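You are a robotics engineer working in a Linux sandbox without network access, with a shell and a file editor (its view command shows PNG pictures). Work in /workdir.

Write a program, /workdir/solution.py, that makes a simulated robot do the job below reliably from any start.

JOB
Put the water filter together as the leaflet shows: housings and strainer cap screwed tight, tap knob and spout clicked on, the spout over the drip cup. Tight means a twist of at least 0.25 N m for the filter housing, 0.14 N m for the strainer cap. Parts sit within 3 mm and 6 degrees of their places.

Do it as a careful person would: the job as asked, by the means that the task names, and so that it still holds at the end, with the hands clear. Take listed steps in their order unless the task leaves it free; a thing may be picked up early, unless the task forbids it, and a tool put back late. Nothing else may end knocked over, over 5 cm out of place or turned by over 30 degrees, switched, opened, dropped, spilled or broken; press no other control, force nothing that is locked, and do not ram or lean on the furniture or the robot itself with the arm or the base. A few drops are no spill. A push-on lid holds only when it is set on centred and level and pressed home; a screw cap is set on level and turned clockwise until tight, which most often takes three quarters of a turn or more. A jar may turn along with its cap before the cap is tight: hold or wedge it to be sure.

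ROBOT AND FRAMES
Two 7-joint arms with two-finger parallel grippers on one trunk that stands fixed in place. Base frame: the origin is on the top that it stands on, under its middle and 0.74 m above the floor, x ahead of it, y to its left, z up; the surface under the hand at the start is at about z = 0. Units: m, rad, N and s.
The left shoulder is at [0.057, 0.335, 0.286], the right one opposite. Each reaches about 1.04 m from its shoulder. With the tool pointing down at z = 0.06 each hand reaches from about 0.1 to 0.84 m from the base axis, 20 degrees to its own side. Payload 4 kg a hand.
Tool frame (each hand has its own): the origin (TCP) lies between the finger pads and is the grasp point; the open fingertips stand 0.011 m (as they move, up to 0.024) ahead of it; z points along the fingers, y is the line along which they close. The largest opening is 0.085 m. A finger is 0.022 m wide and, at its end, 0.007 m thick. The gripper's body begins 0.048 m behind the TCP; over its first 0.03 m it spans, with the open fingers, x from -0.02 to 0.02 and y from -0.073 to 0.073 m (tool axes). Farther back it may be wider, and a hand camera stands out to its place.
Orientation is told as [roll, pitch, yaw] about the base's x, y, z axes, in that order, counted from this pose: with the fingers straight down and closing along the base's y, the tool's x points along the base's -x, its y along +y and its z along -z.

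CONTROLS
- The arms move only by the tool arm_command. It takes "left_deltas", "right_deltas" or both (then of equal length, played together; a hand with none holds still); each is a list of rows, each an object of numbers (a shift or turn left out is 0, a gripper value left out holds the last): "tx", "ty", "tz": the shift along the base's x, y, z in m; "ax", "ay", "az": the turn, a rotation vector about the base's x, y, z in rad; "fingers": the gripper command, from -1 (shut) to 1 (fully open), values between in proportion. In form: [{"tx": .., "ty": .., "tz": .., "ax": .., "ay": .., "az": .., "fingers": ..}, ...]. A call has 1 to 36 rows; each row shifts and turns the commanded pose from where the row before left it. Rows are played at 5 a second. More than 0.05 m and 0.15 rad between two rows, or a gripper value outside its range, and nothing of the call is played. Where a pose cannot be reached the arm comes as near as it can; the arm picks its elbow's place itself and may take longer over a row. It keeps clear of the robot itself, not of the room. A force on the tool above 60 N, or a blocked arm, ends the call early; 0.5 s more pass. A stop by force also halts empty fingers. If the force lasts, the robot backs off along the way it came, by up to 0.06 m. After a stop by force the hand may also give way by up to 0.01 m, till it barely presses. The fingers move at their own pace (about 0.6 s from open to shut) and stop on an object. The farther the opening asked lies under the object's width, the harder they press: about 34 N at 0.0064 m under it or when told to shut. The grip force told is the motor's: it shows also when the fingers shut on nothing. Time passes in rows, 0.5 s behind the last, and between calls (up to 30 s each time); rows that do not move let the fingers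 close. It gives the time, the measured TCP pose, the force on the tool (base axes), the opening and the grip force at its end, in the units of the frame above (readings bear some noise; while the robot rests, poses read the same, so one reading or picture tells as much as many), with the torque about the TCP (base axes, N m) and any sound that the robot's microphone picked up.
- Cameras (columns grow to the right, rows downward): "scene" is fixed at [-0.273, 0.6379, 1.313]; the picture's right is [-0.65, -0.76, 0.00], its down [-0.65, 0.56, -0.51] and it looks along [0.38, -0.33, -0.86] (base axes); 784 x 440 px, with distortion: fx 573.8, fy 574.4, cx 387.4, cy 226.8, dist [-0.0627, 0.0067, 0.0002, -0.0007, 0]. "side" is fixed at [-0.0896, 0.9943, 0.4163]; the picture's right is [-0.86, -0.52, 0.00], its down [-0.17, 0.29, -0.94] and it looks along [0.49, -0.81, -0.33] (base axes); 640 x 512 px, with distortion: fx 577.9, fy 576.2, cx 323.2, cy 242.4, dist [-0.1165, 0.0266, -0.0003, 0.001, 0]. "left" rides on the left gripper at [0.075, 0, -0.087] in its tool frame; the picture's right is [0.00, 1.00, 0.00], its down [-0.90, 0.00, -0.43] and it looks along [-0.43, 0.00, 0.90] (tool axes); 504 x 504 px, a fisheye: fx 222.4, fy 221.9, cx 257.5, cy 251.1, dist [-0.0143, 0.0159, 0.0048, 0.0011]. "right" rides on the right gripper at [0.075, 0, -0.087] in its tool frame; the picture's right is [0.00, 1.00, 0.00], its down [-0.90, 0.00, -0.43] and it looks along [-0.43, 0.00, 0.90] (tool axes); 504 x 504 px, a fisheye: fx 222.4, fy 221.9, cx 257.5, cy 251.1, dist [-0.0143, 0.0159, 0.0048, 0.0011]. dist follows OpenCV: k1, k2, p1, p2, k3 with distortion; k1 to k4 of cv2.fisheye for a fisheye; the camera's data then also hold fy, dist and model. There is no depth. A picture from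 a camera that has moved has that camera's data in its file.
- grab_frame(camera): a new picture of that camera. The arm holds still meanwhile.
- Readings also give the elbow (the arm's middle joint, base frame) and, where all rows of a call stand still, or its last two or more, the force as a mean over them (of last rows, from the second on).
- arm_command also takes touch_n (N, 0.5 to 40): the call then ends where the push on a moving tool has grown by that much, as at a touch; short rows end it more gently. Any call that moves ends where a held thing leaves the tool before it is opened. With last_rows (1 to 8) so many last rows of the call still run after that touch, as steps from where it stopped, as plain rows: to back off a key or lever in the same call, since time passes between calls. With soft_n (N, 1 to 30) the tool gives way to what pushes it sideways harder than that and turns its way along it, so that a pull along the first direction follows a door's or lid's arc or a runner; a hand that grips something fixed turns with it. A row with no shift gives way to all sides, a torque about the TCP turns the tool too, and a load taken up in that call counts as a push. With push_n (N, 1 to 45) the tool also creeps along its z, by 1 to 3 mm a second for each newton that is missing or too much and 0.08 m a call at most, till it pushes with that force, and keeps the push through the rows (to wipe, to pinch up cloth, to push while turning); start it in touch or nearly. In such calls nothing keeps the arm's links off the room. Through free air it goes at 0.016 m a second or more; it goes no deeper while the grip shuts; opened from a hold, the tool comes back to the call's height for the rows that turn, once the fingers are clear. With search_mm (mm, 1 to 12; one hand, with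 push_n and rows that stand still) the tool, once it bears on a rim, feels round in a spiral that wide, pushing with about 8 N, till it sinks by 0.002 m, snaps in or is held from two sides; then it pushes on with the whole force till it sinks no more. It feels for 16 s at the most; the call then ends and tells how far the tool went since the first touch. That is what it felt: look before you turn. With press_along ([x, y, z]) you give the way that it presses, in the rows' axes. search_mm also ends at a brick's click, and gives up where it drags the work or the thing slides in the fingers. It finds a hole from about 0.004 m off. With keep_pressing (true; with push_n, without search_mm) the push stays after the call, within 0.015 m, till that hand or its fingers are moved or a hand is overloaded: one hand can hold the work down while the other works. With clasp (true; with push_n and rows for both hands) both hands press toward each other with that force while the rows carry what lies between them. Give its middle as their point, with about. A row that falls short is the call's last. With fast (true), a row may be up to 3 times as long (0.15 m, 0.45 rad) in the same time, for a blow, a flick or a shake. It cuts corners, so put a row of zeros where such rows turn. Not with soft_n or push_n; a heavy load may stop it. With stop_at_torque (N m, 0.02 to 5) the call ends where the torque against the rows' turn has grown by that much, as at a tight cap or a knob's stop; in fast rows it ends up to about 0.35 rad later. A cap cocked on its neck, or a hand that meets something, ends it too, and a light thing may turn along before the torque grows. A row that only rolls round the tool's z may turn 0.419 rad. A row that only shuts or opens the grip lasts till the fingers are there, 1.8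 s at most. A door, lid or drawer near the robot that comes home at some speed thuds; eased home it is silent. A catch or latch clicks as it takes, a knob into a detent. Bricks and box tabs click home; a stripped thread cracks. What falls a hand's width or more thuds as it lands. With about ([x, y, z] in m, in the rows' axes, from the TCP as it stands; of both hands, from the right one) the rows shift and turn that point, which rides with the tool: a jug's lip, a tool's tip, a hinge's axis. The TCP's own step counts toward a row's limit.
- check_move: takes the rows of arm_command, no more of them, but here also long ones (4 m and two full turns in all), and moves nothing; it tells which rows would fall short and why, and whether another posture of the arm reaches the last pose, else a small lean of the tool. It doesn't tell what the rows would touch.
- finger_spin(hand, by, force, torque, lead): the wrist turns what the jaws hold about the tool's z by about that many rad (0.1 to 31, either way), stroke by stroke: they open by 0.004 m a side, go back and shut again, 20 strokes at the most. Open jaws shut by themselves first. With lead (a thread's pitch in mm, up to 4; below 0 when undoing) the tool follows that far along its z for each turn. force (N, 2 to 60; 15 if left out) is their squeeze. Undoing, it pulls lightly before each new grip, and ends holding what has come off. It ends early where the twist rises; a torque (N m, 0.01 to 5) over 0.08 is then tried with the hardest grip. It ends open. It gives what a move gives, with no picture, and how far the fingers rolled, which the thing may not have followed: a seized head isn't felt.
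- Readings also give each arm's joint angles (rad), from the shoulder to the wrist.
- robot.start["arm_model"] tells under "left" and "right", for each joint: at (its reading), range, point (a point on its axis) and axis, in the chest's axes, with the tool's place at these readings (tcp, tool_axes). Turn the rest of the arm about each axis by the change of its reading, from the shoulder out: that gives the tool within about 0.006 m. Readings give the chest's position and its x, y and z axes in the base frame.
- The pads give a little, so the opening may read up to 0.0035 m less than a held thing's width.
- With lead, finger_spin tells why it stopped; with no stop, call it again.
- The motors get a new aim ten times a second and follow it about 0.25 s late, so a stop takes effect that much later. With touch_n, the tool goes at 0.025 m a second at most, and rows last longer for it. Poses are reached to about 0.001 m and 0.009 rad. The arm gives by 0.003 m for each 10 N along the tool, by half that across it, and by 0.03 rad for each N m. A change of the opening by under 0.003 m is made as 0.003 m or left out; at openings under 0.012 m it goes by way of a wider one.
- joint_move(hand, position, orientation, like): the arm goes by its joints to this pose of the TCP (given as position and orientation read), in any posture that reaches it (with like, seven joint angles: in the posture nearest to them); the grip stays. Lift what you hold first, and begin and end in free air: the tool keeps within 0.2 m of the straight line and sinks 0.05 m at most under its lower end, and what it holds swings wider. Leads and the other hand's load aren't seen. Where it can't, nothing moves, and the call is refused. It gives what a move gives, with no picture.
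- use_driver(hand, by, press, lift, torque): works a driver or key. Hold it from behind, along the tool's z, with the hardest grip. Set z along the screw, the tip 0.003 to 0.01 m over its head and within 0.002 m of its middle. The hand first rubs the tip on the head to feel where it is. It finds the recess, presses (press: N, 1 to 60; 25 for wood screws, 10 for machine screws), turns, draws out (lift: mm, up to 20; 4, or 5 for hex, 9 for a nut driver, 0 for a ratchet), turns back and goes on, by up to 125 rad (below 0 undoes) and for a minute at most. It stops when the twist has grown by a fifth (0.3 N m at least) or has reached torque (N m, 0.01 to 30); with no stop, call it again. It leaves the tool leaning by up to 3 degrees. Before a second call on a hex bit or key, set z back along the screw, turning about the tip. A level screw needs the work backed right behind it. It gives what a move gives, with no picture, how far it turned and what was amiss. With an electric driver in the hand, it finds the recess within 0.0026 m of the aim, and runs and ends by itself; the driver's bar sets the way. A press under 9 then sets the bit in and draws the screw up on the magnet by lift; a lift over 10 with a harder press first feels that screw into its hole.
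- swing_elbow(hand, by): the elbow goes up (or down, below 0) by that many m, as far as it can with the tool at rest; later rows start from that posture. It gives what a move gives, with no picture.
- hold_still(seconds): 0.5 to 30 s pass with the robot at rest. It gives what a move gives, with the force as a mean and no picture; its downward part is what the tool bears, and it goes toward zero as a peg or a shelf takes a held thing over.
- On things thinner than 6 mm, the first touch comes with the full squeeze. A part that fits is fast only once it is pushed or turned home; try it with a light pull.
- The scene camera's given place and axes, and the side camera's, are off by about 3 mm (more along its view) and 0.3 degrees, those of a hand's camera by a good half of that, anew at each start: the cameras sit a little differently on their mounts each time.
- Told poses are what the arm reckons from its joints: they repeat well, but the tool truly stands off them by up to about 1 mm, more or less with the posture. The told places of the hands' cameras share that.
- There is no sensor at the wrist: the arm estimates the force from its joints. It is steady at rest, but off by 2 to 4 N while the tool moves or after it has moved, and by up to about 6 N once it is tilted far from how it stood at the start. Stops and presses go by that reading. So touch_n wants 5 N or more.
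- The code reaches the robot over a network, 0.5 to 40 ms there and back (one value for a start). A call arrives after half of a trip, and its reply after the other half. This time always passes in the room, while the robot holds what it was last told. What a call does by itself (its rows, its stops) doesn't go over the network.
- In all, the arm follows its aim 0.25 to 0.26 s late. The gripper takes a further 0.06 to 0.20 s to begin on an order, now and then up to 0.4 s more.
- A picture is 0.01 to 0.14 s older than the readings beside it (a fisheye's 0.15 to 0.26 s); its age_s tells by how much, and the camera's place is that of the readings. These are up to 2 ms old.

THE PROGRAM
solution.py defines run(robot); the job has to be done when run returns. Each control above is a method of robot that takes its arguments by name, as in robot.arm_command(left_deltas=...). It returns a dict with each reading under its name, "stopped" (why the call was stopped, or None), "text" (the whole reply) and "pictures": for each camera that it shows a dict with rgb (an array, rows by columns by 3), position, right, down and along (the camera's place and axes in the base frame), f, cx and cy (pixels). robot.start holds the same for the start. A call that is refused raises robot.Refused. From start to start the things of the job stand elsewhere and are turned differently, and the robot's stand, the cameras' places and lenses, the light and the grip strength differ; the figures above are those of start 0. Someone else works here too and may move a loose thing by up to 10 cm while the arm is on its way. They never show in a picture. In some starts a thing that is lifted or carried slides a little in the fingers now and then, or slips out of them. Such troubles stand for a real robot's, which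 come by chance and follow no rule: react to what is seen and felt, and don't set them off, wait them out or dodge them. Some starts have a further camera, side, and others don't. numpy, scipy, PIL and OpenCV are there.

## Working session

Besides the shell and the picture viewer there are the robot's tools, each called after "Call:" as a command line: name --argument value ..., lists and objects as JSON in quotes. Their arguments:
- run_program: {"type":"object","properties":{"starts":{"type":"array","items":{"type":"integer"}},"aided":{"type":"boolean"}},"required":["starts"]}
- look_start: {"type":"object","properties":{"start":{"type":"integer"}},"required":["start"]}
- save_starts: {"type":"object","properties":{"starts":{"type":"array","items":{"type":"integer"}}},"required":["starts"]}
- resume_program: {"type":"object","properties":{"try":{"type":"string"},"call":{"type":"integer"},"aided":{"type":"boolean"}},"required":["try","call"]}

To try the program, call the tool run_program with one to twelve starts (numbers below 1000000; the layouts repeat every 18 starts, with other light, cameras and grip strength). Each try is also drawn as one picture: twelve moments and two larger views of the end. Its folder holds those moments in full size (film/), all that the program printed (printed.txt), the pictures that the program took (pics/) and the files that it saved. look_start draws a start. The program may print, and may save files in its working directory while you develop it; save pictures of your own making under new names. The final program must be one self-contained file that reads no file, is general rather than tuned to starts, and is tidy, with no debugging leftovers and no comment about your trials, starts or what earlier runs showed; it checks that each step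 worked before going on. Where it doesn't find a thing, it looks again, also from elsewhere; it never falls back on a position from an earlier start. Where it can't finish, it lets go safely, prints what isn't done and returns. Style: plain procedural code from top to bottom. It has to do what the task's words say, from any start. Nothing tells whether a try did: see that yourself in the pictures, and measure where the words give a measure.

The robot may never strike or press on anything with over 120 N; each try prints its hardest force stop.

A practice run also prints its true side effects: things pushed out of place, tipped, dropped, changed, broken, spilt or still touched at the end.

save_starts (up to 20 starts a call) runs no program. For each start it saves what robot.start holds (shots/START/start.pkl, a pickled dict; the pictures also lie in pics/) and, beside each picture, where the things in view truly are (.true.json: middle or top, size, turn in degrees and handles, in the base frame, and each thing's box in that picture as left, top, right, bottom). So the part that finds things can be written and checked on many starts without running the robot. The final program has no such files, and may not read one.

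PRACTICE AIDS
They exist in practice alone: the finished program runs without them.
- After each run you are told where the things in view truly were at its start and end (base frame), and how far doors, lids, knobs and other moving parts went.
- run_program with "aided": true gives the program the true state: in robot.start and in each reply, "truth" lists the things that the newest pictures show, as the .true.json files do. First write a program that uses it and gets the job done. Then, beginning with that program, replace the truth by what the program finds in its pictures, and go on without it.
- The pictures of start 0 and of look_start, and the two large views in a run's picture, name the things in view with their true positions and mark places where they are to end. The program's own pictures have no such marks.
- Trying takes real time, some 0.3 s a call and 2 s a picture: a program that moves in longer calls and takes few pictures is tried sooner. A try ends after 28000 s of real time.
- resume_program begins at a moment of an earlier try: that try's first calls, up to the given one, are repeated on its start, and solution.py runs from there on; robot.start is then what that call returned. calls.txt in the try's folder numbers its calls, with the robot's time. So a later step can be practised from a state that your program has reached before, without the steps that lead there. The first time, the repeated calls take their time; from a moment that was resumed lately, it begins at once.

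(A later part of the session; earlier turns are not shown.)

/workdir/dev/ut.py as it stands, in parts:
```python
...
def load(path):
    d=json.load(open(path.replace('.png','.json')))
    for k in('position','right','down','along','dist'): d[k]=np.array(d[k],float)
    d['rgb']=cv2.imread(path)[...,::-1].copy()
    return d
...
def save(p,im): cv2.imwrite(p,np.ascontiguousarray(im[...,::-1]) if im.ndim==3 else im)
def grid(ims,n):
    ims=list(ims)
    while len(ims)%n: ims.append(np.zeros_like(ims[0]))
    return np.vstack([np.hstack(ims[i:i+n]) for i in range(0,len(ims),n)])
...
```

```bash
cd /workdir; cat dev/lib0.py dev/lib1.py dev/ut.py dev/s1.py dev/mk.sh dev/v.py
```

```text
import numpy as np, cv2, pickle, time
from scipy.spatial.transform import Rotation as Rot
R0=np.diag([-1.,1.,-1.])
def rpy2R(o): return Rot.from_euler('xyz',o).as_matrix()@R0
def R2rpy(R): return Rot.from_matrix(R@R0.T).as_euler('xyz')
def rv(v): return Rot.from_rotvec(v).as_matrix()
def down(yaw=0,pitch=0): return rv([0,0,yaw])@rv([0,pitch,0])@R0
class S: pass
def init(robot):
    S.robot=robot; S.last=robot.start
def pose(h):
    return np.array(S.last[h+'_position']), rpy2R(S.last[h+'_orientation'])
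def rows_to(p0,R0_,p,R,step=.045,ang=.14,n=None,fingers=None):
    d=np.array(p)-p0; w=Rot.from_matrix(R@R0_.T).as_rotvec()
    n=n or max(1,int(np.ceil(max(np.linalg.norm(d)/step,np.linalg.norm(w)/ang))))
    r=dict(tx=d[0]/n,ty=d[1]/n,tz=d[2]/n,ax=w[0]/n,ay=w[1]/n,az=w[2]/n)
    r={k:float(v) for k,v in r.items()}
    if fingers is not None: r['fingers']=fingers
    return [dict(r) for _ in range(n)]
def cmd(h,rows,**k):
    for i in range(0,len(rows),36):
        r=S.robot.arm_command(**{h+'_deltas':rows[i:i+36]},**k); S.last=r
        if r['stopped']: print('STOP',r['stopped']); break
    return r
def move(h,p,R=None,step=.045,fingers=None,**k):
    p0,Ra=pose(h)
    if R is None: R=Ra
    return cmd(h,rows_to(p0,Ra,p,R,step=step,fingers=fingers),**k)
def grip(h,w):
    return cmd(h,[dict(fingers=float(np.clip(w/.085*2-1,-1,1)))])
def grab(c):
    r=S.robot.grab_frame(camera=c); return r['pictures'][c]
def spin(axis, angle):
    K = np.cross(np.eye(3), axis)
    angle = np.asarray(angle, float)[..., None, None]
    return np.eye(3) + np.sin(angle) * K + (1 - np.cos(angle)) * (K @ K)
EX,EY,EZ=np.eye(3)
ARM={}
def forward(hand, q):
    m = ARM[hand]; q=np.asarray(q,float)
    R, t = np.eye(3), np.zeros(3); joints=[]
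    for i in range(7):
        point = R @ m['point'][i] + t
        R = R @ spin(m['axis'][i], q[..., i] - m['at'][i])
        t = point - R @ m['point'][i]
        joints.append(np.broadcast_to(point,t.shape))
    return R @ m['tcp'] + t, R @ m['axes'], np.stack(joints, -2)
def load_arms(start):
    for h in('left','right'):
        m=start['arm_model'][h]; o=np.array(start['chest position']); ax=np.array(m['axis'])
        ARM[h]=dict(at=np.array(m['at']),range=np.array(m['range']),point=np.array(m['point'])+o,axis=ax/np.linalg.norm(ax,axis=1)[:,None],tcp=np.array(m['tcp'])+o,axes=Rot.from_matrix(np.array(m['tool_axes']).T).as_matrix())
        s=1 if h=='left' else -1
        ARM[h]['sign']=np.array([-s,1,s,1,s,1,s]); ARM[h]['shoulder']=np.array([.06,.33*s,.2857])
def inverse(hand,p,R,twist=0.,flip=1):
    m=ARM[hand]; L1,L2,L3=.4208,.3143,.3095
    aim=np.array(p,float)
    for _ in range(3):
        D=aim-L3*R[...,2]-m['shoulder']
        q4=np.arccos(np.clip(((D*D).sum(-1)-L1*L1-L2*L2)/(2*L1*L2),-1,1))
        a,b,c=L2*np.sin(q4)*np.cos(twist),L2*np.sin(q4)*np.sin(twist),L1+L2*np.cos(q4)
        X=np.sqrt(np.maximum(D[...,0]**2+D[...,1]**2-b*b,1e-6))
        q1=np.arctan2(D[...,1],D[...,0])-np.arctan2(b,X); q2=np.arctan2(X,D[...,2])-np.arctan2(a,c); q3=twist+0*q1
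        W=np.swapaxes(spin(EZ,q1)@spin(EY,q2)@spin(EZ,q3)@spin(EY,q4),-1,-2)@R@np.diag([-1.,-1,1])
        q5=np.arctan2(flip*W[...,1,2],flip*W[...,0,2]); q6=flip*np.arccos(np.clip(W[...,2,2],-1,1)); q7=np.arctan2(flip*W[...,2,1],-flip*W[...,2,0])
        q=np.stack([q1,q2,q3,q4,q5,q6,q7],-1)*m['sign']
        miss=p-forward(hand,q)[0]; aim=aim+miss
    return q,np.minimum((q-m['range'][:,0]).min(-1),(m['range'][:,1]-q).min(-1))-(np.linalg.norm(miss,axis=-1)>.003)
def jm(h,p,R):
    p=np.array(p,float); q,ok=inverse(h,p,R)
    if ok<0: print('IK?',h,p,q.round(2))
    r=S.robot.joint_move(hand=h,position=p.tolist(),orientation=R2rpy(R).tolist(),like=q.tolist()); S.last=r
    if r['stopped']: print('JSTOP',r['stopped'])
    return r
def settle(t=.5):
    S.last=S.robot.hold_still(seconds=t); return S.last
OUT={}
def shot(c,name):
    settle(); r=S.robot.grab_frame(camera=c); OUT.setdefault(name,[]).append((r['pictures'][c],{k:v for k,v in S.last.items() if k!='pictures'},r.get('truth')))
    return r.get('truth')
def show(tag,r,h):
    extra={k:v for k,v in r.items() if not k.startswith(('left_','right_','chest')) and k not in('text','truth','pictures','time','stopped') and 'joints allow' not in k}
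    print(tag,'p',r[h+'_position'],'o',r[h+'_orientation'],'F',r[h+'_ft_force'],'Tz',r[h+'_torque'][2],'w',r[h+'_gripper_width'],r[h+'_gripper_force'],extra or '',r['stopped'] or '')
def tr(truth,name):
    if isinstance(truth,dict): truth=truth.get('things',truth)
    return [(t['centre'],t['yaw'],t['tilt'],t['size']) for t in truth if name in t['name']]
def tip(w): return .024-.057*(.995-np.sqrt(1-(w/.114-.1)**2))
def fing(w): return float(np.clip(w/.0853*2-1,-1,1))
def grip(h,w): return cmd(h,[dict(fingers=fing(w))])
def cmd(h,rows,**k):
    for i in range(0,len(rows),36):
        r=S.robot.arm_command(**{h+'_deltas':rows[i:i+36]},**k); S.last=r
        if r['stopped']: break
    return r
def show(tag,r,h):
    extra={k:v for k,v in r.items() if not k.startswith(('left_','right_','chest','stopped')) and k not in('text','truth','pictures','time') and 'joints allow' not in k}
    print(tag,'p',r[h+'_position'],'o',r[h+'_orientation'],'F',r[h+'_ft_force'],'Tz',r[h+'_torque'][2],'w',r[h+'_gripper_width'],r[h+'_gripper_force'],extra or '',(r['stopped'] or '')[:110])
def B12(u,v): return np.array([.342+v,-.14-u,0])
def up(z): return np.array([0,0,z])
def frame(z,y):
    z=np.array(z,float)/np.linalg.norm(z); y=np.array(y,float); return np.c_[np.cross(y,z),y,z]
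def yaw_for_q7(h,p,q7):
    ys=np.linspace(-np.pi,np.pi,73); q,ok=inverse(h,np.array(p),spin(EZ,ys)@R0); return ys[np.argmin(abs(q[:,6]*ARM[h]['sign'][6]-q7))]
def jm(h,p,R):
    p=np.array(p,float); q,ok=inverse(h,p,R)
    if ok<0: print('IK?',h,p,q.round(2))
    q0=np.array(S.last[h+'_joint angles'])
    for n in range(1,6):
        P=forward(h,q0+np.linspace(0,1,8*n+1)[:,None]*(q-q0))[0]
        if all(P[8*i:8*i+9,2].min()>min(P[8*i,2],P[8*i+8,2])-.03 and np.linalg.norm(P[8*i+4]-(P[8*i]+P[8*i+8])/2)<.12 for i in range(n)): break
    for i in range(1,n+1):
        qi=q0+(q-q0)*i/n; pi,Ri=(p,R) if i==n else forward(h,qi)[:2]
        r=S.robot.joint_move(hand=h,position=pi.tolist(),orientation=R2rpy(Ri).tolist(),like=qi.tolist()); S.last=r
        if r['stopped']: print('JSTOP',r['stopped'])
    if n>1: print('split',n)
    return r
def tr(truth,name,near=None):
    T=[(t['centre'],t['yaw'],t['tilt']) for t in truth if name in t['name']]
    if near is None: near=pose(S.h)[0]
    return min(T,key=lambda t:np.linalg.norm(np.array(t[0])-near)) if T else None
def run(robot):
    try: main(robot)
    finally: pickle.dump(OUT,open('e.pkl','wb'))
import json,cv2,numpy as np,glob,os
def load(path):
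    d=json.load(open(path.replace('.png','.json')))
    for k in('position','right','down','along','dist'): d[k]=np.array(d[k],float)
    d['rgb']=cv2.imread(path)[...,::-1].copy()
    return d
def project(c,P):
    P=np.asarray(P,float)-c['position']
    x,y,z=P@c['right'],P@c['down'],P@c['along']
    k=c['dist']
    if c['model']=='fisheye':
        r=np.hypot(x,y)+1e-12; t=np.arctan2(r,z); t2=t*t
        s=t*(1+t2*(k[0]+t2*(k[1]+t2*(k[2]+t2*k[3]))))/r
        u,v=x*s,y*s
    else:
        x,y=x/z,y/z; r2=x*x+y*y; s=1+r2*(k[0]+r2*(k[1]+r2*k[4]))
        u=x*s+2*k[2]*x*y+k[3]*(r2+2*x*x); v=y*s+k[2]*(r2+2*y*y)+2*k[3]*x*y
    return np.stack([c['f']*u+c['cx'],c['fy']*v+c['cy']],-1)
def plane(c,o,ex,ey,w,h,res):
    a=(np.arange(w)-(w-1)/2)*res; b=(np.arange(h)-(h-1)/2)*res
    P=np.array(o)+a[None,:,None]*np.array(ex)+b[:,None,None]*np.array(ey)
    uv=project(c,P).astype(np.float32)
    return cv2.remap(c['rgb'],uv[...,0],uv[...,1],cv2.INTER_CUBIC)
def save(p,im): cv2.imwrite(p,np.ascontiguousarray(im[...,::-1]) if im.ndim==3 else im)
def grid(ims,n):
    ims=list(ims)
    while len(ims)%n: ims.append(np.zeros_like(ims[0]))
    return np.vstack([np.hstack(ims[i:i+n]) for i in range(0,len(ims),n)])
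def rays(c,uv):
    uv=np.asarray(uv,float).reshape(-1,2)
    K=np.array([[c['f'],0,c['cx']],[0,c['fy'],c['cy']],[0,0,1]])
    if c['model']=='fisheye':
        x=(uv[:,0]-c['cx'])/c['f']; y=(uv[:,1]-c['cy'])/c['fy']; rd=np.hypot(x,y)+1e-12; t=rd.copy(); k=c['dist']
        for _ in range(8):
            t2=t*t; t=rd/(1+t2*(k[0]+t2*(k[1]+t2*(k[2]+t2*k[3]))))
        d=np.stack([np.sin(t)*x/rd,np.sin(t)*y/rd,np.cos(t)],-1)
    else:
        n=cv2.undistortPoints(uv[:,None],K,c['dist'])[:,0]; d=np.c_[n,np.ones(len(n))]; d/=np.linalg.norm(d,axis=1)[:,None]
    return d@np.array([c['right'],c['down'],c['along']])
def tri(os_,ds):
    A=sum(np.eye(3)-np.outer(d,d) for d in ds); b=sum((np.eye(3)-np.outer(d,d))@o for o,d in zip(os_,ds))
    p=np.linalg.solve(A,b); return p,max(np.linalg.norm(np.cross(p-o,d)) for o,d in zip(os_,ds))
def main(robot):
    init(robot); load_arms(robot.start); t0=time.time()
    def jq(h,q):
        p,R,_=forward(h,q); jm(h,p,R)
    park=np.array([0,-.25,0,1.0,0,1.9,0])
    cmd('left',[dict(fingers=-1)]); cmd('right',[dict(fingers=-1)])
    jq('right',park)
    for h,s in(('left',1),('right',-1)):
        for x,y,z,d in[(.35,.15,.33,-1.57),(.24,.08,.33,-2.6),(.50,.10,.35,0),(.48,.38,.35,.3),(.33,.40,.33,1.57),(.16,.46,.42,2.9)]:
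            jm(h,[x,s*y,z],down(np.pi+s*d)); shot(h,'survey')
        jq(h,park)
    print(round(t0%10000),round(time.time()-t0))
#!/bin/bash
cat /workdir/dev/lib0.py /workdir/dev/lib1.py "$1" > /workdir/solution.py
import sys,pickle; sys.path.insert(0,'dev')
from ut import *
d=sorted(glob.glob('runs/*'))[-1]; o=pickle.load(open(d+'/e.pkl','rb'))
ims=[cv2.resize(a[0]['rgb'][150:410,127:387] if a[0]['model']=='fisheye' else a[0]['rgb'],(390,390),interpolation=cv2.INTER_CUBIC) for k in o for a in o[k]]
if len(sys.argv)>1: ims=[ims[int(i)] for i in sys.argv[1:]]
save('dev/a.png',grid(ims,4))
```

```bash
cd /workdir; cat dev/all.txt | cut -c1-220 | head -150; cat dev/e9.py; cat dev/e8.py
```

```text
---- 0 ['scene', 'right', 'left', 'side'] [0.4159, 0.627, 0.2651] [0.3731, 0.0481, 0.3561] [-0.273   0.6379  1.313 ] [0.0001, 0.0, 0.2857]
   carbon cartridge [0.413, -0.25, 0.052] [0.034, 0.034, 0.095] 2.0 0 
   drip cup [0.55, -0.222, 0.012] [0.048, 0.048, 0.024] 90.0 0 
   filter housing [0.138, 0.477, 0.027] [0.054, 0.054, 0.106] -111.0 90 
   filter housing [0.383, -0.453, 0.027] [0.054, 0.054, 0.106] -33.0 90 
   filter housing [0.586, 0.382, 0.027] [0.054, 0.054, 0.106] -34.0 90 
   mesh strainer [0.392, 0.526, 0.016] [0.017, 0.017, 0.032] -93.0 0 
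   mineral cartridge [0.4, 0.455, 0.052] [0.034, 0.034, 0.095] -56.0 0 
   sealing ring [0.228, -0.208, 0.015] [0.055, 0.055, 0.005] -85.0 0 
   sealing ring [0.25, 0.372, 0.015] [0.055, 0.055, 0.005] -90.0 0 
   sealing ring [0.25, 0.46, 0.015] [0.055, 0.055, 0.005] -90.0 0 
   sediment cartridge [0.382, 0.346, 0.052] [0.034, 0.034, 0.095] -55.0 0 
   spout [0.389, -0.31, 0.071] [0.022, 0.097, 0.136] -85.0 2 
   strainer cap [0.179, 0.16, 0.015] [0.036, 0.036, 0.03] 72.0 0 
   tap knob [0.366, -0.262, 0.015] [0.032, 0.032, 0.022] 9.0 0 
   water filter base [0.334, 0.061, 0.029] [0.335, 0.155, 0.058] -79.0 0 
   water filter leaflet [0.603, 0.064, 0.133] [0.42, 0.193, 0.265] -89.0 0 
---- 1 ['scene', 'right', 'left', 'side'] [0.4528, 0.6006, 0.2971] [0.3735, 0.0451, 0.2934] [0.1367 0.8823 0.8269] [0.0, -0.0001, 0.2859]
   carbon cartridge [0.285, -0.382, 0.052] [0.034, 0.034, 0.095] 104.0 0 
   drip cup [0.176, -0.005, 0.012] [0.048, 0.048, 0.024] -17.0 0 
   filter housing [0.153, -0.177, 0.027] [0.054, 0.054, 0.106] -89.0 90 
   filter housing [0.295, 0.579, 0.027] [0.054, 0.054, 0.106] 141.0 90 
   filter housing [0.58, 0.353, 0.027] [0.054, 0.054, 0.106] 75.0 90 
   mesh strainer [0.173, 0.455, 0.008] [0.017, 0.017, 0.032] -114.0 90 
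   mineral cartridge [0.19, 0.547, 0.048] [0.034, 0.034, 0.095] 38.0 0 
   sealing ring [0.243, 0.364, 0.015] [0.055, 0.055, 0.005] -93.0 0 
   sealing ring [0.248, 0.452, 0.015] [0.055, 0.055, 0.005] -93.0 0 
   sealing ring [0.256, -0.239, 0.015] [0.055, 0.055, 0.005] -89.0 0 
   sediment cartridge [0.312, 0.388, 0.052] [0.034, 0.034, 0.095] 48.0 0 
   spout [0.411, -0.351, 0.071] [0.022, 0.097, 0.136] -89.0 2 
   strainer cap [0.176, 0.138, 0.015] [0.036, 0.036, 0.03] -67.0 0 
   tap knob [0.328, -0.282, 0.015] [0.032, 0.032, 0.022] 17.0 0 
   water filter base [0.35, 0.067, 0.029] [0.335, 0.155, 0.058] -92.0 0 
   water filter leaflet [0.592, 0.06, 0.133] [0.42, 0.193, 0.265] -90.0 0 
---- 2 ['scene', 'right', 'left', 'side'] [0.4285, 0.4079, 0.3538] [0.3759, -0.0093, 0.2799] [0.2551 1.0178 0.9449] [0.0002, -0.0001, 0.2859]
   carbon cartridge [0.261, -0.502, 0.052] [0.034, 0.034, 0.095] 32.0 0 
   drip cup [0.159, -0.601, 0.012] [0.048, 0.048, 0.024] -8.0 0 
   filter housing [0.174, -0.223, 0.027] [0.054, 0.054, 0.106] 111.0 90 
   filter housing [0.199, -0.027, 0.027] [0.054, 0.054, 0.106] -103.0 90 
   filter housing [0.533, 0.216, 0.027] [0.054, 0.054, 0.106] -101.0 90 
   mesh strainer [0.326, 0.118, 0.02] [0.017, 0.017, 0.032] 24.0 0 
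   mineral cartridge [0.314, 0.349, 0.048] [0.034, 0.034, 0.095] 74.0 0 
   sealing ring [0.25, -0.415, 0.015] [0.055, 0.055, 0.005] -90.0 0 
   sealing ring [0.25, 0.172, 0.015] [0.055, 0.055, 0.005] -90.0 0 
   sealing ring [0.25, 0.26, 0.015] [0.055, 0.055, 0.005] -90.0 0 
   sediment cartridge [0.359, 0.172, 0.052] [0.034, 0.034, 0.095] 175.0 0 
   spout [0.403, -0.53, 0.071] [0.022, 0.097, 0.136] -90.0 2 
   strainer cap [0.581, 0.334, 0.015] [0.036, 0.036, 0.03] 52.0 0 
   tap knob [0.333, -0.411, 0.015] [0.032, 0.032, 0.022] -100.0 0 
   water filter base [0.342, -0.14, 0.029] [0.335, 0.155, 0.058] -90.0 0 
   water filter leaflet [0.604, -0.091, 0.133] [0.42, 0.193, 0.265] -91.0 0 
---- 3 ['scene', 'right', 'left', 'side'] [0.3524, 0.2949, 0.3512] [0.4487, -0.0998, 0.2876] [-0.1475  0.4748  0.9598] [0.0002, 0.0002, 0.2857]
   carbon cartridge [0.202, -0.227, 0.048] [0.034, 0.034, 0.095] -155.0 0 
   drip cup [0.299, -0.541, 0.016] [0.048, 0.048, 0.024] -115.0 0 
   filter housing [0.211, 0.367, 0.027] [0.054, 0.054, 0.106] -34.0 90 
   filter housing [0.31, -0.665, 0.027] [0.054, 0.054, 0.106] -14.0 90 
   filter housing [0.384, 0.37, 0.027] [0.054, 0.054, 0.106] -1.0 90 
   mesh strainer [0.454, 0.096, 0.02] [0.017, 0.017, 0.032] -42.0 0 
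   mineral cartridge [0.174, -0.12, 0.048] [0.034, 0.034, 0.095] -4.0 0 
   sealing ring [0.242, 0.25, 0.015] [0.055, 0.055, 0.005] -88.0 0 
   sealing ring [0.245, 0.162, 0.015] [0.055, 0.055, 0.005] -88.0 0 
   sealing ring [0.25, -0.415, 0.015] [0.055, 0.055, 0.005] -90.0 0 
   sediment cartridge [0.343, 0.197, 0.052] [0.034, 0.034, 0.095] -175.0 0 
   spout [0.403, -0.53, 0.071] [0.022, 0.097, 0.136] -90.0 2 
   strainer cap [0.406, 0.257, 0.019] [0.036, 0.036, 0.03] -25.0 0 
   tap knob [0.371, -0.467, 0.015] [0.032, 0.032, 0.022] 4.0 0 
   water filter base [0.343, -0.148, 0.029] [0.335, 0.155, 0.058] -87.0 0 
   water filter leaflet [0.603, -0.087, 0.133] [0.42, 0.193, 0.265] -89.0 0 
---- 4 ['scene', 'right', 'left', 'side'] [0.4369, 0.1439, 0.2669] [0.4226, -0.182, 0.3294] [-0.2778 -0.6273  0.9871] [0.0001, 0.0, 0.2858]
   carbon cartridge [0.213, -0.635, 0.052] [0.034, 0.034, 0.095] 150.0 0 
   drip cup [0.557, -0.558, 0.012] [0.048, 0.048, 0.024] 136.0 0 
   filter housing [0.282, 0.347, 0.027] [0.054, 0.054, 0.106] 170.0 90 
   filter housing [0.323, 0.256, 0.031] [0.054, 0.054, 0.106] 153.0 90 
   filter housing [0.357, -0.541, 0.031] [0.054, 0.054, 0.106] -171.0 90 
   mesh strainer [0.521, 0.227, 0.016] [0.017, 0.017, 0.032] 33.0 0 
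   mineral cartridge [0.108, -0.032, 0.048] [0.034, 0.034, 0.095] 41.0 0 
   sealing ring [0.175, -0.502, 0.015] [0.055, 0.055, 0.005] -87.0 0 
   sealing ring [0.191, 0.161, 0.015] [0.055, 0.055, 0.005] -91.0 0 
   sealing ring [0.193, 0.249, 0.015] [0.055, 0.055, 0.005] -91.0 0 
   sediment cartridge [0.284, 0.172, 0.052] [0.034, 0.034, 0.095] -91.0 0 
   spout [0.334, -0.608, 0.071] [0.022, 0.097, 0.136] -87.0 2 
   strainer cap [0.162, -0.123, 0.015] [0.036, 0.036, 0.03] 49.0 0 
   tap knob [0.263, -0.508, 0.015] [0.032, 0.032, 0.022] -161.0 0 
   water filter base [0.287, -0.172, 0.029] [0.335, 0.155, 0.058] -88.0 0 
   water filter leaflet [0.516, -0.204, 0.133] [0.42, 0.193, 0.265] -89.0 0 
---- 5 ['scene', 'right', 'left', 'side'] [0.4338, 0.1523, 0.3445] [0.4837, -0.248, 0.276] [-0.3232  0.3863  0.8333] [-0.0001, 0.0001, 0.2859]
   carbon cartridge [0.187, -0.337, 0.048] [0.034, 0.034, 0.095] -14.0 0 
   drip cup [0.166, -0.228, 0.012] [0.048, 0.048, 0.024] -89.0 0 
   filter housing [0.156, -0.06, 0.027] [0.054, 0.054, 0.106] 177.0 90 
   filter housing [0.406, 0.225, 0.031] [0.054, 0.054, 0.106] -143.0 90 
   filter housing [0.438, -0.48, 0.031] [0.054, 0.054, 0.106] -177.0 90 
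   mesh strainer [0.552, 0.222, 0.016] [0.017, 0.017, 0.032] 22.0 0 
   mineral cartridge [0.087, 0.029, 0.048] [0.034, 0.034, 0.095] 20.0 0 
   sealing ring [0.25, 0.172, 0.015] [0.055, 0.055, 0.005] -90.0 0 
   sealing ring [0.25, 0.26, 0.015] [0.055, 0.055, 0.005] -90.0 0 
   sealing ring [0.258, -0.449, 0.015] [0.055, 0.055, 0.005] -91.0 0 
   sediment cartridge [0.354, 0.216, 0.052] [0.034, 0.034, 0.095] 34.0 0 
   spout [0.409, -0.567, 0.071] [0.022, 0.097, 0.136] -91.0 2 
   strainer cap [0.451, 0.131, 0.019] [0.036, 0.036, 0.03] 32.0 0 
   tap knob [0.361, -0.505, 0.015] [0.032, 0.032, 0.022] -114.0 0 
   water filter base [0.342, -0.14, 0.029] [0.335, 0.155, 0.058] -90.0 0 
   water filter leaflet [0.595, -0.13, 0.133] [0.42, 0.193, 0.265] -91.0 0 
---- 6 ['scene', 'right', 'left', 'side'] [0.4783, 0.5061, 0.3587] [0.3732, -0.0471, 0.3164] [-0.1823  0.4608  1.0237] [0.0001, 0.0, 0.2858]
   carbon cartridge [0.267, -0.495, 0.052] [0.034, 0.034, 0.095] 45.0 0 
   drip cup [0.556, -0.521, 0.012] [0.048, 0.048, 0.024] 163.0 0 
   filter housing [0.302, 0.0, 0.027] [0.054, 0.054, 0.106] 125.0 90 
   filter housing [0.383, -0.67, 0.027] [0.054, 0.054, 0.106] 39.0 90 
   filter housing [0.408, 0.373, 0.027] [0.054, 0.054, 0.106] 172.0 90 
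   mesh strainer [0.392, -0.021, 0.016] [0.017, 0.017, 0.032] -121.0 0 
   mineral cartridge [0.43, 0.12, 0.052] [0.034, 0.034, 0.095] 162.0 0 
   sealing ring [0.25, -0.415, 0.015] [0.055, 0.055, 0.005] -90.0 0 
   sealing ring [0.25, 0.172, 0.015] [0.055, 0.055, 0.005] -90.0 0 
   sealing ring [0.25, 0.26, 0.015] [0.055, 0.055, 0.005] -90.0 0 
   sediment cartridge [0.319, 0.213, 0.052] [0.034, 0.034, 0.095] 40.0 0 
   spout [0.403, -0.53, 0.071] [0.022, 0.097, 0.136] -90.0 2 
   strainer cap [0.3, 0.376, 0.015] [0.036, 0.036, 0.03] 3.0 0 
   tap knob [0.336, -0.418, 0.015] [0.032, 0.032, 0.022] 12.0 0 
   water filter base [0.295, -0.163, 0.029] [0.335, 0.155, 0.058] 178.0 0 
   water filter leaflet [0.592, -0.14, 0.133] [0.42, 0.193, 0.265] -90.0 0 
---- 7 ['scene', 'right', 'left', 'side'] [0.4597, 0.5956, 0.2641] [0.3741, 0.0407, 0.3018] [-0.6892  0.8714  0.9857] [-0.0002, -0.0, 0.286]
   carbon cartridge [0.222, -0.431, 0.052] [0.034, 0.034, 0.095] 64.0 0 
   drip cup [0.319, -0.502, 0.012] [0.048, 0.048, 0.024] 93.0 0 
   filter housing [0.076, 0.152, 0.027] [0.054, 0.054, 0.106] 64.0 90 
   filter housing [0.333, -0.303, 0.031] [0.054, 0.054, 0.106] -102.0 90 
   filter housing [0.405, 0.264, 0.031] [0.054, 0.054, 0.106] 2.0 90 
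   mesh strainer [0.472, 0.455, 0.016] [0.017, 0.017, 0.032] -25.0 0 
   mineral cartridge [0.443, 0.084, 0.048] [0.034, 0.034, 0.095] 3.0 0 
   sealing ring [0.246, -0.308, 0.015] [0.055, 0.055, 0.005] -89.0 0 
   sealing ring [0.25, 0.272, 0.015] [0.055, 0.055, 0.005] -90.0 0 
   sealing ring [0.25, 0.36, 0.015] [0.055, 0.055, 0.005] -90.0 0 
   sediment cartridge [0.331, 0.316, 0.052] [0.034, 0.034, 0.095] -77.0 0 
   spout [0.401, -0.419, 0.071] [0.022, 0.097, 0.136] -89.0 2 
   strainer cap [0.376, 0.479, 0.015] [0.036, 0.036, 0.03] 58.0 0 
   tap knob [0.289, -0.422, 0.015] [0.032, 0.032, 0.022] 147.0 0 
   water filter base [0.289, -0.021, 0.029] [0.335, 0.155, 0.058] 90.0 0 
   water filter leaflet [0.604, -0.071, 0.133] [0.42, 0.193, 0.265] -89.0 0 
---- 8 ['scene', 'right', 'left', 'side'] [0.4744, 0.4162, 0.2944] [0.3715, -0.0586, 0.3056] [0.2054 0.6744 0.8369] [-0.0, 0.0, 0.2858]
   carbon cartridge [0.548, -0.328, 0.048] [0.034, 0.034, 0.095] -166.0 0 
   drip cup [0.149, -0.263, 0.012] [0.048, 0.048, 0.024] 48.0 0 
   filter housing [0.397, 0.433, 0.027] [0.054, 0.054, 0.106] 0.0 90 
   filter housing [0.409, -0.394, 0.031] [0.054, 0.054, 0.106] -88.0 90 
   filter housing [0.424, 0.292, 0.031] [0.054, 0.054, 0.106] -178.0 90 
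   mesh strainer [0.297, 0.201, 0.02] [0.017, 0.017, 0.032] 171.0 0 
   mineral cartridge [0.602, 0.31, 0.048] [0.034, 0.034, 0.095] 40.0 0 
   sealing ring [0.25, -0.315, 0.015] [0.055, 0.055, 0.005] -90.0 0 
   sealing ring [0.25, 0.272, 0.015] [0.055, 0.055, 0.005] -90.0 0 
   sealing ring [0.25, 0.36, 0.015] [0.055, 0.055, 0.005] -90.0 0 
   sediment cartridge [0.348, 0.297, 0.052] [0.034, 0.034, 0.095] -104.0 0 
   spout [0.403, -0.43, 0.071] [0.022, 0.097, 0.136] -90.0 2 
   strainer cap [0.2, -0.11, 0.015] [0.036, 0.036, 0.03] 86.0 0 
def main(robot):
    init(robot); load_arms(pickle.load(open('/workdir/shots/12/start.pkl','rb')))
    settle(); h=S.h='left'; s=B12(-.12,.0335)
    jm(h,s+up(.22),down(yaw_for_q7(h,s+up(.15),-1.5))); move(h,s+up(.1495)); print(S.last['left_joint angles'][6])
    for i in range(3):
        r=robot.finger_spin(hand=h,by=5,force=30,torque=.4,lead=3); S.last=r; show('spin',r,h); print(r['left_joint angles'][6],r['time'],tr(shot(h,'h'),'housing'))
        if abs(r['fingers rolled'])<4.8: break
    move(h,s+up(.25)); jm(h,[.3,.5,.4],down(-2))
    h=S.h='right'; c=np.array([.087,.104,0]); R=down(-1.57)
    jm(h,[.2,0,.3],R); jm(h,c+up(.2),R); grip(h,.03); move(h,c+up(.07)); shot(h,'h'); move(h,c+up(.022+.024)); show('grip',grip(h,0),h); move(h,c+up(.2)); print(tr(shot(h,'h'),'mesh'))
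    s=B12(-.12,-.0505); jm(h,s+up(.2),down(0)); move(h,s+up(.062+.046)); show('set',move(h,s+up(.078),step=.003,touch_n=5),h); print(tr(shot(h,'h'),'mesh'))
    grip(h,.03); move(h,s+up(.13)); print(tr(shot(h,'h'),'mesh')); move(h,s+up(.2))
    c=np.array([.115,.045,0]); jm(h,c+up(.2),R); grip(h,.048); move(h,c+up(.012+.023)); show('grip',grip(h,0.02),h); move(h,c+up(.2)); print(tr(shot(h,'h'),'cap'))
    jm(h,s+up(.2),down(.6)); move(h,s+up(.07+.035)); show('set',move(h,s+up(.075),step=.003,touch_n=6),h); print(tr(shot(h,'h'),'cap'))
    for i in range(10):
        r=robot.finger_spin(hand=h,by=1.4,force=30,torque=.25,lead=3); S.last=r; show('spin',r,h)
        if abs(r['fingers rolled'])<1.3: break
        p=pose(h)[0]; cmd(h,rows_to(*pose(h),[s[0],s[1],p[2]],down(.6)))
    print(tr(shot(h,'h'),'cap')); move(h,s+up(.22))
def run(robot):
    init(robot); load_arms(pickle.load(open('/workdir/shots/12/start.pkl','rb')))
    settle(); jm('right',[.3,-.45,.4],down(-2))
    h=S.h='left'; a=np.array([np.cos(1.29),np.sin(1.29),0]); g=np.array([.562,.169,.027])+.043*a
    y=np.cross(EZ,a); R=frame(-a-EZ,y)
    if R[2,0]<0: R=frame(-a-EZ,-y)
    p=g+R[:,2]*(.013-tip(.054))
    jm(h,p-.1*R[:,2]+up(.1),R); grip(h,.075); move(h,p-.06*R[:,2]); move(h,p,step=.02); show('grip',grip(h,.04),h); move(h,p+up(.2)); print(tr(shot(h,'h'),'housing'))
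    R2=Rot.from_rotvec(np.cross(a,EZ)*np.pi/2).as_matrix()@R
    c=np.array([.55,.3,0]); R2=spin(EZ,-1.3)@R2; p=c+up(.096)+R2[:,2]*(.013-tip(.054))
    jm(h,p+up(.12),R2); print(tr(shot(h,'h'),'housing')); move(h,p+up(.006)); show('set',move(h,p-up(.005),step=.003,touch_n=5),h)
    grip(h,.075); move(h,p-.07*R2[:,2]); T=tr(shot(h,'h'),'housing'); print(T)
    c=np.array(T[0])
    move(h,pose(h)[0]+up(.1)); jm(h,c+up(.15),down(1.57)); move(h,c+up(.053-.020+tip(.054))); show('grip',grip(h,.04),h); move(h,c+up(.25)); shot(h,'h')
    s=B12(-.12,.0335); y=yaw_for_q7(h,s+up(.15),-2.8); jm(h,s+up(.28),down(y)); move(h,s+up(.165)); shot(h,'h')
    show('set',move(h,s+up(.14),step=.003,touch_n=6),h); print(tr(shot(h,'h'),'housing')); print(S.last['text'].split('left_elbow')[1][:130])
    for i in range(6):
        r=cmd(h,[dict(az=-.3)]*3,push_n=6,stop_at_torque=.4); show('turn',r,h)
        if r['stopped']: break
    print(tr(shot(h,'h'),'housing'))
    r=robot.finger_spin(hand=h,by=8,force=30,torque=.4,lead=2); S.last=r; show('spin',r,h); print(r['text'][-400:])
    print(tr(shot(h,'h'),'housing'))
    move(h,s+up(.25))
    pickle.dump(OUT,open('e.pkl','wb'))
```

View /workdir/start0/pics/000_scene.png

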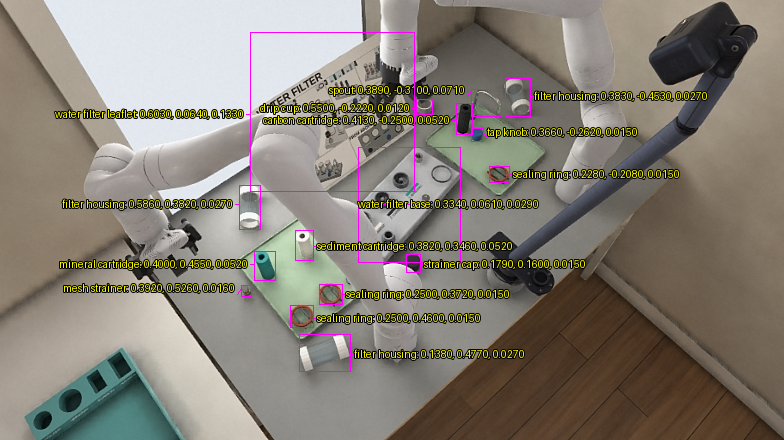

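```bash
cd /workdir; python3 - <<'E'
import re
ab={'carbon cartridge':'C','drip cup':'cup','filter housing':'H','mesh strainer':'str','mineral cartridge':'M','sealing ring':'R','sediment cartridge':'S','spout':'sp','strainer cap':'cap','tap knob':'kn','water filter base':'B','water filter leaflet':'L'}
for l in open('dev/all.txt'):
    if l.startswith('----'):
        k=int(l.split()[1]); 
        if k>=8: print('\n#',k,end=' ')
        continue
    if k<8: continue
    m=re.match(r'\s+([a-z ]+) \[(.*?)\] \[(.*?)\] (\S+) (\S+)',l)
    c=[round(float(x)*1000) for x in m[2].split(',')]
    print(ab[m[1]]+'(%d,%d,%d'%tuple(c)+(' y%s'%m[4][:-2] if ab[m[1]] in'H B' else '')+(' t'+m[5] if m[5] not in('0','2') and ab[m[1]]!='H' else '')+')',end=' ')
E
python3 - <<'E'
import sys,pickle; sys.path.insert(0,'/workdir/dev')
from ut import *
o=pickle.load(open('/workdir/runs/012_start0/e.pkl','rb'))
print(o['survey'][0][0].keys(), {k:v for k,v in o['survey'][0][0].items() if k!='rgb'})
save('/workdir/dev/a.png',grid([a[0]['rgb'][:330] for a in o['survey']],3))
E
```

```text
# 8 C(548,-328,48) cup(149,-263,12) H(397,433,27 y0) H(409,-394,31 y-88) H(424,292,31 y-178) str(297,201,20) M(602,310,48) R(250,-315,15) R(250,272,15) R(250,360,15) S(348,297,52) sp(403,-430,71) cap(200,-110,15) kn(342,-332,15) B(352,-13,29 y-91) L(600,-40,133) 
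# 9 C(176,-253,48) dict_keys(['position', 'right', 'down', 'along', 'f', 'cx', 'cy', 'fy', 'dist', 'model', 'age_s', 'rgb']) {'position': array([0.3513, 0.0741, 0.4173]), 'right': array([-1.    , -0.0077,  0.0042]), 'down': array([-0.0052,  0.9027,  0.4301]), 'along': array([-0.0071,  0.43  , -0.9028]), 'f': 222.4, 'cx': 257.5, 'cy': 251.1, 'fy': 221.9, 'dist': array([-0.0143,  0.0159,  0.0048,  0.0011]), 'model': 'fisheye', 'age_s': 0.216}Traceback (most recent call last):
  File "<stdin>", line 11, in <module>
KeyError: 'cartridge tray'
```

View /workdir/dev/a.png

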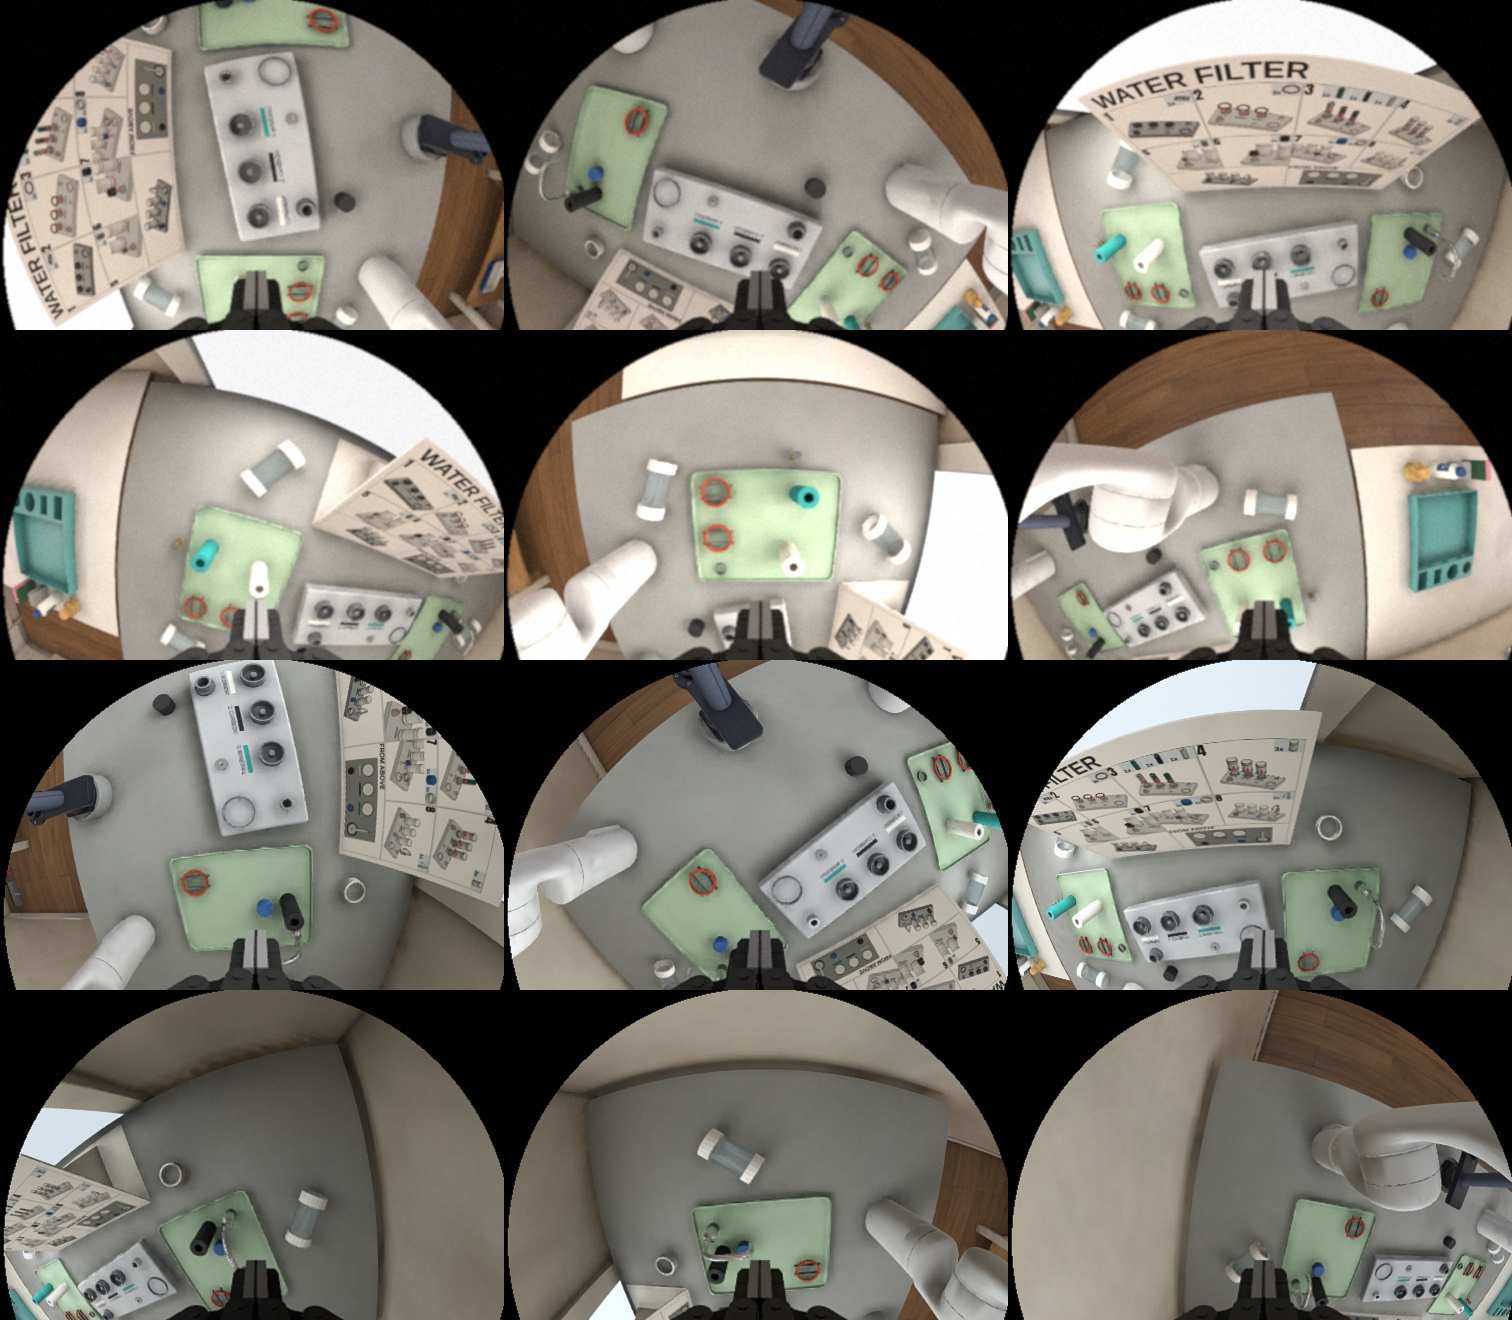

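```bash
cd /workdir; cat > dev/lay.py <<'E'
import re,sys
ab={'carbon cartridge':'C','drip cup':'cup','filter housing':'H','mesh strainer':'str','mineral cartridge':'M','sealing ring':'R','sediment cartridge':'S','spout':'sp','strainer cap':'cap','tap knob':'kn','water filter base':'B','water filter leaflet':'L'}
ks=[int(a) for a in sys.argv[1:]]
for l in open('/workdir/dev/all.txt'):
    if l.startswith('----'):
        k=int(l.split()[1]); 
        if k in ks: print('\n#',k,end=' ')
        continue
    if k not in ks: continue
    m=re.match(r'\s+([a-z ]+) \[(.*?)\] \[(.*?)\] (\S+) (\S+)',l)
    c=[round(float(x)*1000) for x in m[2].split(',')]; a=ab.get(m[1],m[1])
    print(a+'(%d,%d,%d'%tuple(c)+(' y%s'%m[4][:-2] if a in('H','B','sp') or 'tray' in a else '')+(' t'+m[5] if m[5] not in('0','2') and a!='H' else '')+')',end=' ')
print()
E
python3 dev/lay.py 9 10 11 12 13 14 15 16 17
```

```text
# 9 C(176,-253,48) cartridge tray(342,190,6 y-90) cup(236,-495,16) H(146,26,27 y112) H(373,372,27 y-167) H(520,-643,27 y-56) str(342,39,16) M(502,229,48) R(250,-415,15) R(250,172,15) R(250,260,15) S(327,168,52) sp(403,-530,71 y-90) cap(173,-159,15) kn(342,-470,15) B(337,-167,29 y91) 
# 10 C(276,-372,48) cup(348,-323,12) H(356,1,27 y61) H(406,-465,31 y16) H(452,157,31 y-87) str(290,339,16) M(256,-2,48) R(199,-460,15) R(250,172,15) R(250,260,15) S(342,185,52) sp(368,-548,71 y-80) cap(560,302,15) kn(321,-471,15) B(290,-172,29 y174) L(589,-156,133) 
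# 11 C(538,-541,48) cartridge tray(342,190,6 y-90) cup(110,-535,12) H(159,-223,27 y-39) H(423,253,31 y-98) H(590,192,27 y37) str(442,194,20) M(412,129,52) R(250,-415,15) R(250,172,15) R(250,260,15) S(334,237,52) sp(403,-530,71 y-90) cap(306,386,15) kn(365,-473,15) B(335,-141,29 y-88) 
# 12 C(457,-299,48) cup(404,-435,16) H(166,-57,27 y143) H(173,-298,27 y81) H(562,169,27 y74) str(87,104,16) M(426,112,52) R(214,-469,15) R(250,172,15) R(250,260,15) S(321,172,52) sp(385,-555,71 y-80) cap(115,45,15) kn(353,-514,15) B(342,-140,29 y-90) L(592,-140,133) 
# 13 C(226,-584,52) cup(598,-448,12) H(139,-115,27 y-4) H(388,-687,27 y164) H(451,291,27 y-11) str(249,35,20) M(411,145,52) R(218,113,15) R(220,201,15) R(250,-465,15) S(294,94,52) sp(403,-580,71 y-90) cap(516,143,15) kn(285,-521,15) B(342,-174,29 y-91) L(606,-186,133) 
# 14 C(78,-439,48) cup(268,-620,16) H(366,116,31 y-129) H(382,-558,31 y-168) H(534,135,27 y60) str(236,23,20) M(325,342,48) R(181,109,15) R(193,196,15) R(230,-497,15) S(274,109,52) sp(375,-621,71 y-93) cap(372,12,19) kn(328,-539,15) B(268,-213,29 y74) L(548,-210,133) 
# 15 C(541,-389,48) cup(132,-453,12) H(341,226,30 y-82) H(432,-410,57 y-90) H(451,125,57 y16) str(526,124,16) M(525,216,48) R(250,-415,15) R(250,172,15) R(250,260,15) S(342,184,52) sp(403,-530,71 y-90) cap(63,71,15) kn(313,-477,15) B(302,-152,29 y-56) L(600,-126,133) 
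# 16 C(186,-671,48) cup(357,-670,12) H(379,191,31 y-86) H(420,312,27 y159) H(501,-496,27 y67) str(172,-103,16) M(69,212,48) R(194,-430,15) R(200,122,15) R(200,210,15) S(292,135,52) sp(334,-560,71 y-96) cap(555,184,15) kn(262,-490,15) B(297,-166,29 y-83) L(551,-134,133) 
# 17 C(50,-603,48) cup(100,-431,12) H(374,64,31 y179) H(489,161,27 y-125) H(547,-534,27 y95) str(59,-129,16) M(68,48,48) R(200,-465,15) R(200,122,15) R(200,210,15) S(305,105,52) sp(353,-580,71 y-90) cap(307,331,15) kn(261,-551,15) B(254,-192,29 y100) L(542,-190,133) 
```

```bash
cd /workdir; python3 - <<'E'
import sys,pickle; sys.path.insert(0,'/workdir/dev')
from ut import *
o=pickle.load(open('/workdir/runs/003_start0/e2.pkl','rb'))
print(type(o), len(o), list(o)[:20] if isinstance(o,dict) else type(o[0]))
E
cat dev/e2.py; python3 -c "
import json
d=json.load(open('/workdir/shots/12/pics/000_scene.true.json'))
for t in (d if isinstance(d,list) else d.get('things',d)): print(t)
" | cut -c1-400 | grep -i -E "spout|knob|base|cup"
```

```text
<class 'dict'> 8 ['base', 'spout', 'ring', 'cup', 'housing', 'strainer', 'cart', 'cap']
def run(robot):
    init(robot)
    out={}
    def shot(h,name):
        out.setdefault(name,[]).append(grab(h))
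    h='right'
    # base from several yaws
    for p,y,pi in [([.36,.15,.10],0,0),([.33,-.04,.10],0,0),([.30,.10,.11],1.2,0),([.33,.0,.11],-1.2,0),([.36,.06,.2],0,0),([.34,.06,.2],1.5,0),([.34,.06,.2],-1.5,0),
                   ([.30,.16,.12],0,-.6),([.30,.06,.12],0,-.6),([.32,-.04,.12],0,-.6)]:
        move(h,p,down(y,pi)); shot(h,'base')
    move(h,[.33,-.1,.2],down())
    move(h,[.32,-.2,.2],down())
    move(h,[.36,-.26,.16],down());shot(h,'spout')
    move(h,[.30,-.33,.16],down(0,-.6));shot(h,'spout')
    move(h,[.30,-.33,.10],down(0,-.6));shot(h,'spout')
    move(h,[.30,-.23,.10],down(0,-.6));shot(h,'spout')
    move(h,[.26,-.21,.1],down());
    move(h,[.26,-.21,.045],down());shot(h,'ring')
    move(h,[.23,-.21,.045],down(1.5));shot(h,'ring')
    move(h,[.26,-.21,.2],down());
    move(h,[.55,-.23,.2],down());
    move(h,[.56,-.24,.06],down());shot(h,'cup')
    move(h,[.55,-.23,.2],down());
    move(h,[.42,-.45,.2],down());
    move(h,[.42,-.45,.09],down());shot(h,'housing')
    move(h,[.40,-.47,.09],down(-1.2));shot(h,'housing')
    move(h,[.40,-.47,.25],down());
    h='left'
    move(h,[.41,.526,.2],down(1.57));
    move(h,[.392,.54,.13],down(-1.57));shot(h,'strainer')
    move(h,[.392,.54,.06],down(-1.57));shot(h,'strainer')
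    move(h,[.392,.54,.2],down(0));
    move(h,[.43,.40,.14],down(0));shot(h,'cart')
    move(h,[.43,.40,.2],down(0));
    move(h,[.2,.16,.2],down(0));
    move(h,[.2,.16,.06],down(0));shot(h,'cap')
    move(h,[.2,.16,.2],down(0));
    move(h,[.17,.5,.2],down(-1));
    move(h,[.15,.5,.1],down(-1));shot(h,'housing')
    pickle.dump(out,open('e2.pkl','wb'))
{'name': 'water filter base', 'centre': [0.342, -0.14, 0.029], 'size': [0.335, 0.155, 0.058], 'yaw': -90.0, 'tilt': 0, 'foot_top_z': [0.0, 0.058], 'box': [345, 168, 513, 296]}
{'name': 'drip cup', 'centre': [0.404, -0.435, 0.016], 'size': [0.048, 0.048, 0.024], 'yaw': 22.0, 'tilt': 0, 'foot_top_z': [0.004, 0.028], 'box': [485, 143, 506, 163]}
{'name': 'spout', 'centre': [0.385, -0.555, 0.071], 'size': [0.022, 0.097, 0.136], 'yaw': -80.0, 'tilt': 2, 'foot_top_z': [0.001, 0.141], 'box': [511, 90, 557, 132]}
{'name': 'tap knob', 'centre': [0.353, -0.514, 0.015], 'size': [0.032, 0.032, 0.022], 'yaw': 115.0, 'tilt': 0, 'foot_top_z': [0.004, 0.026], 'box': [524, 141, 540, 156]}
```

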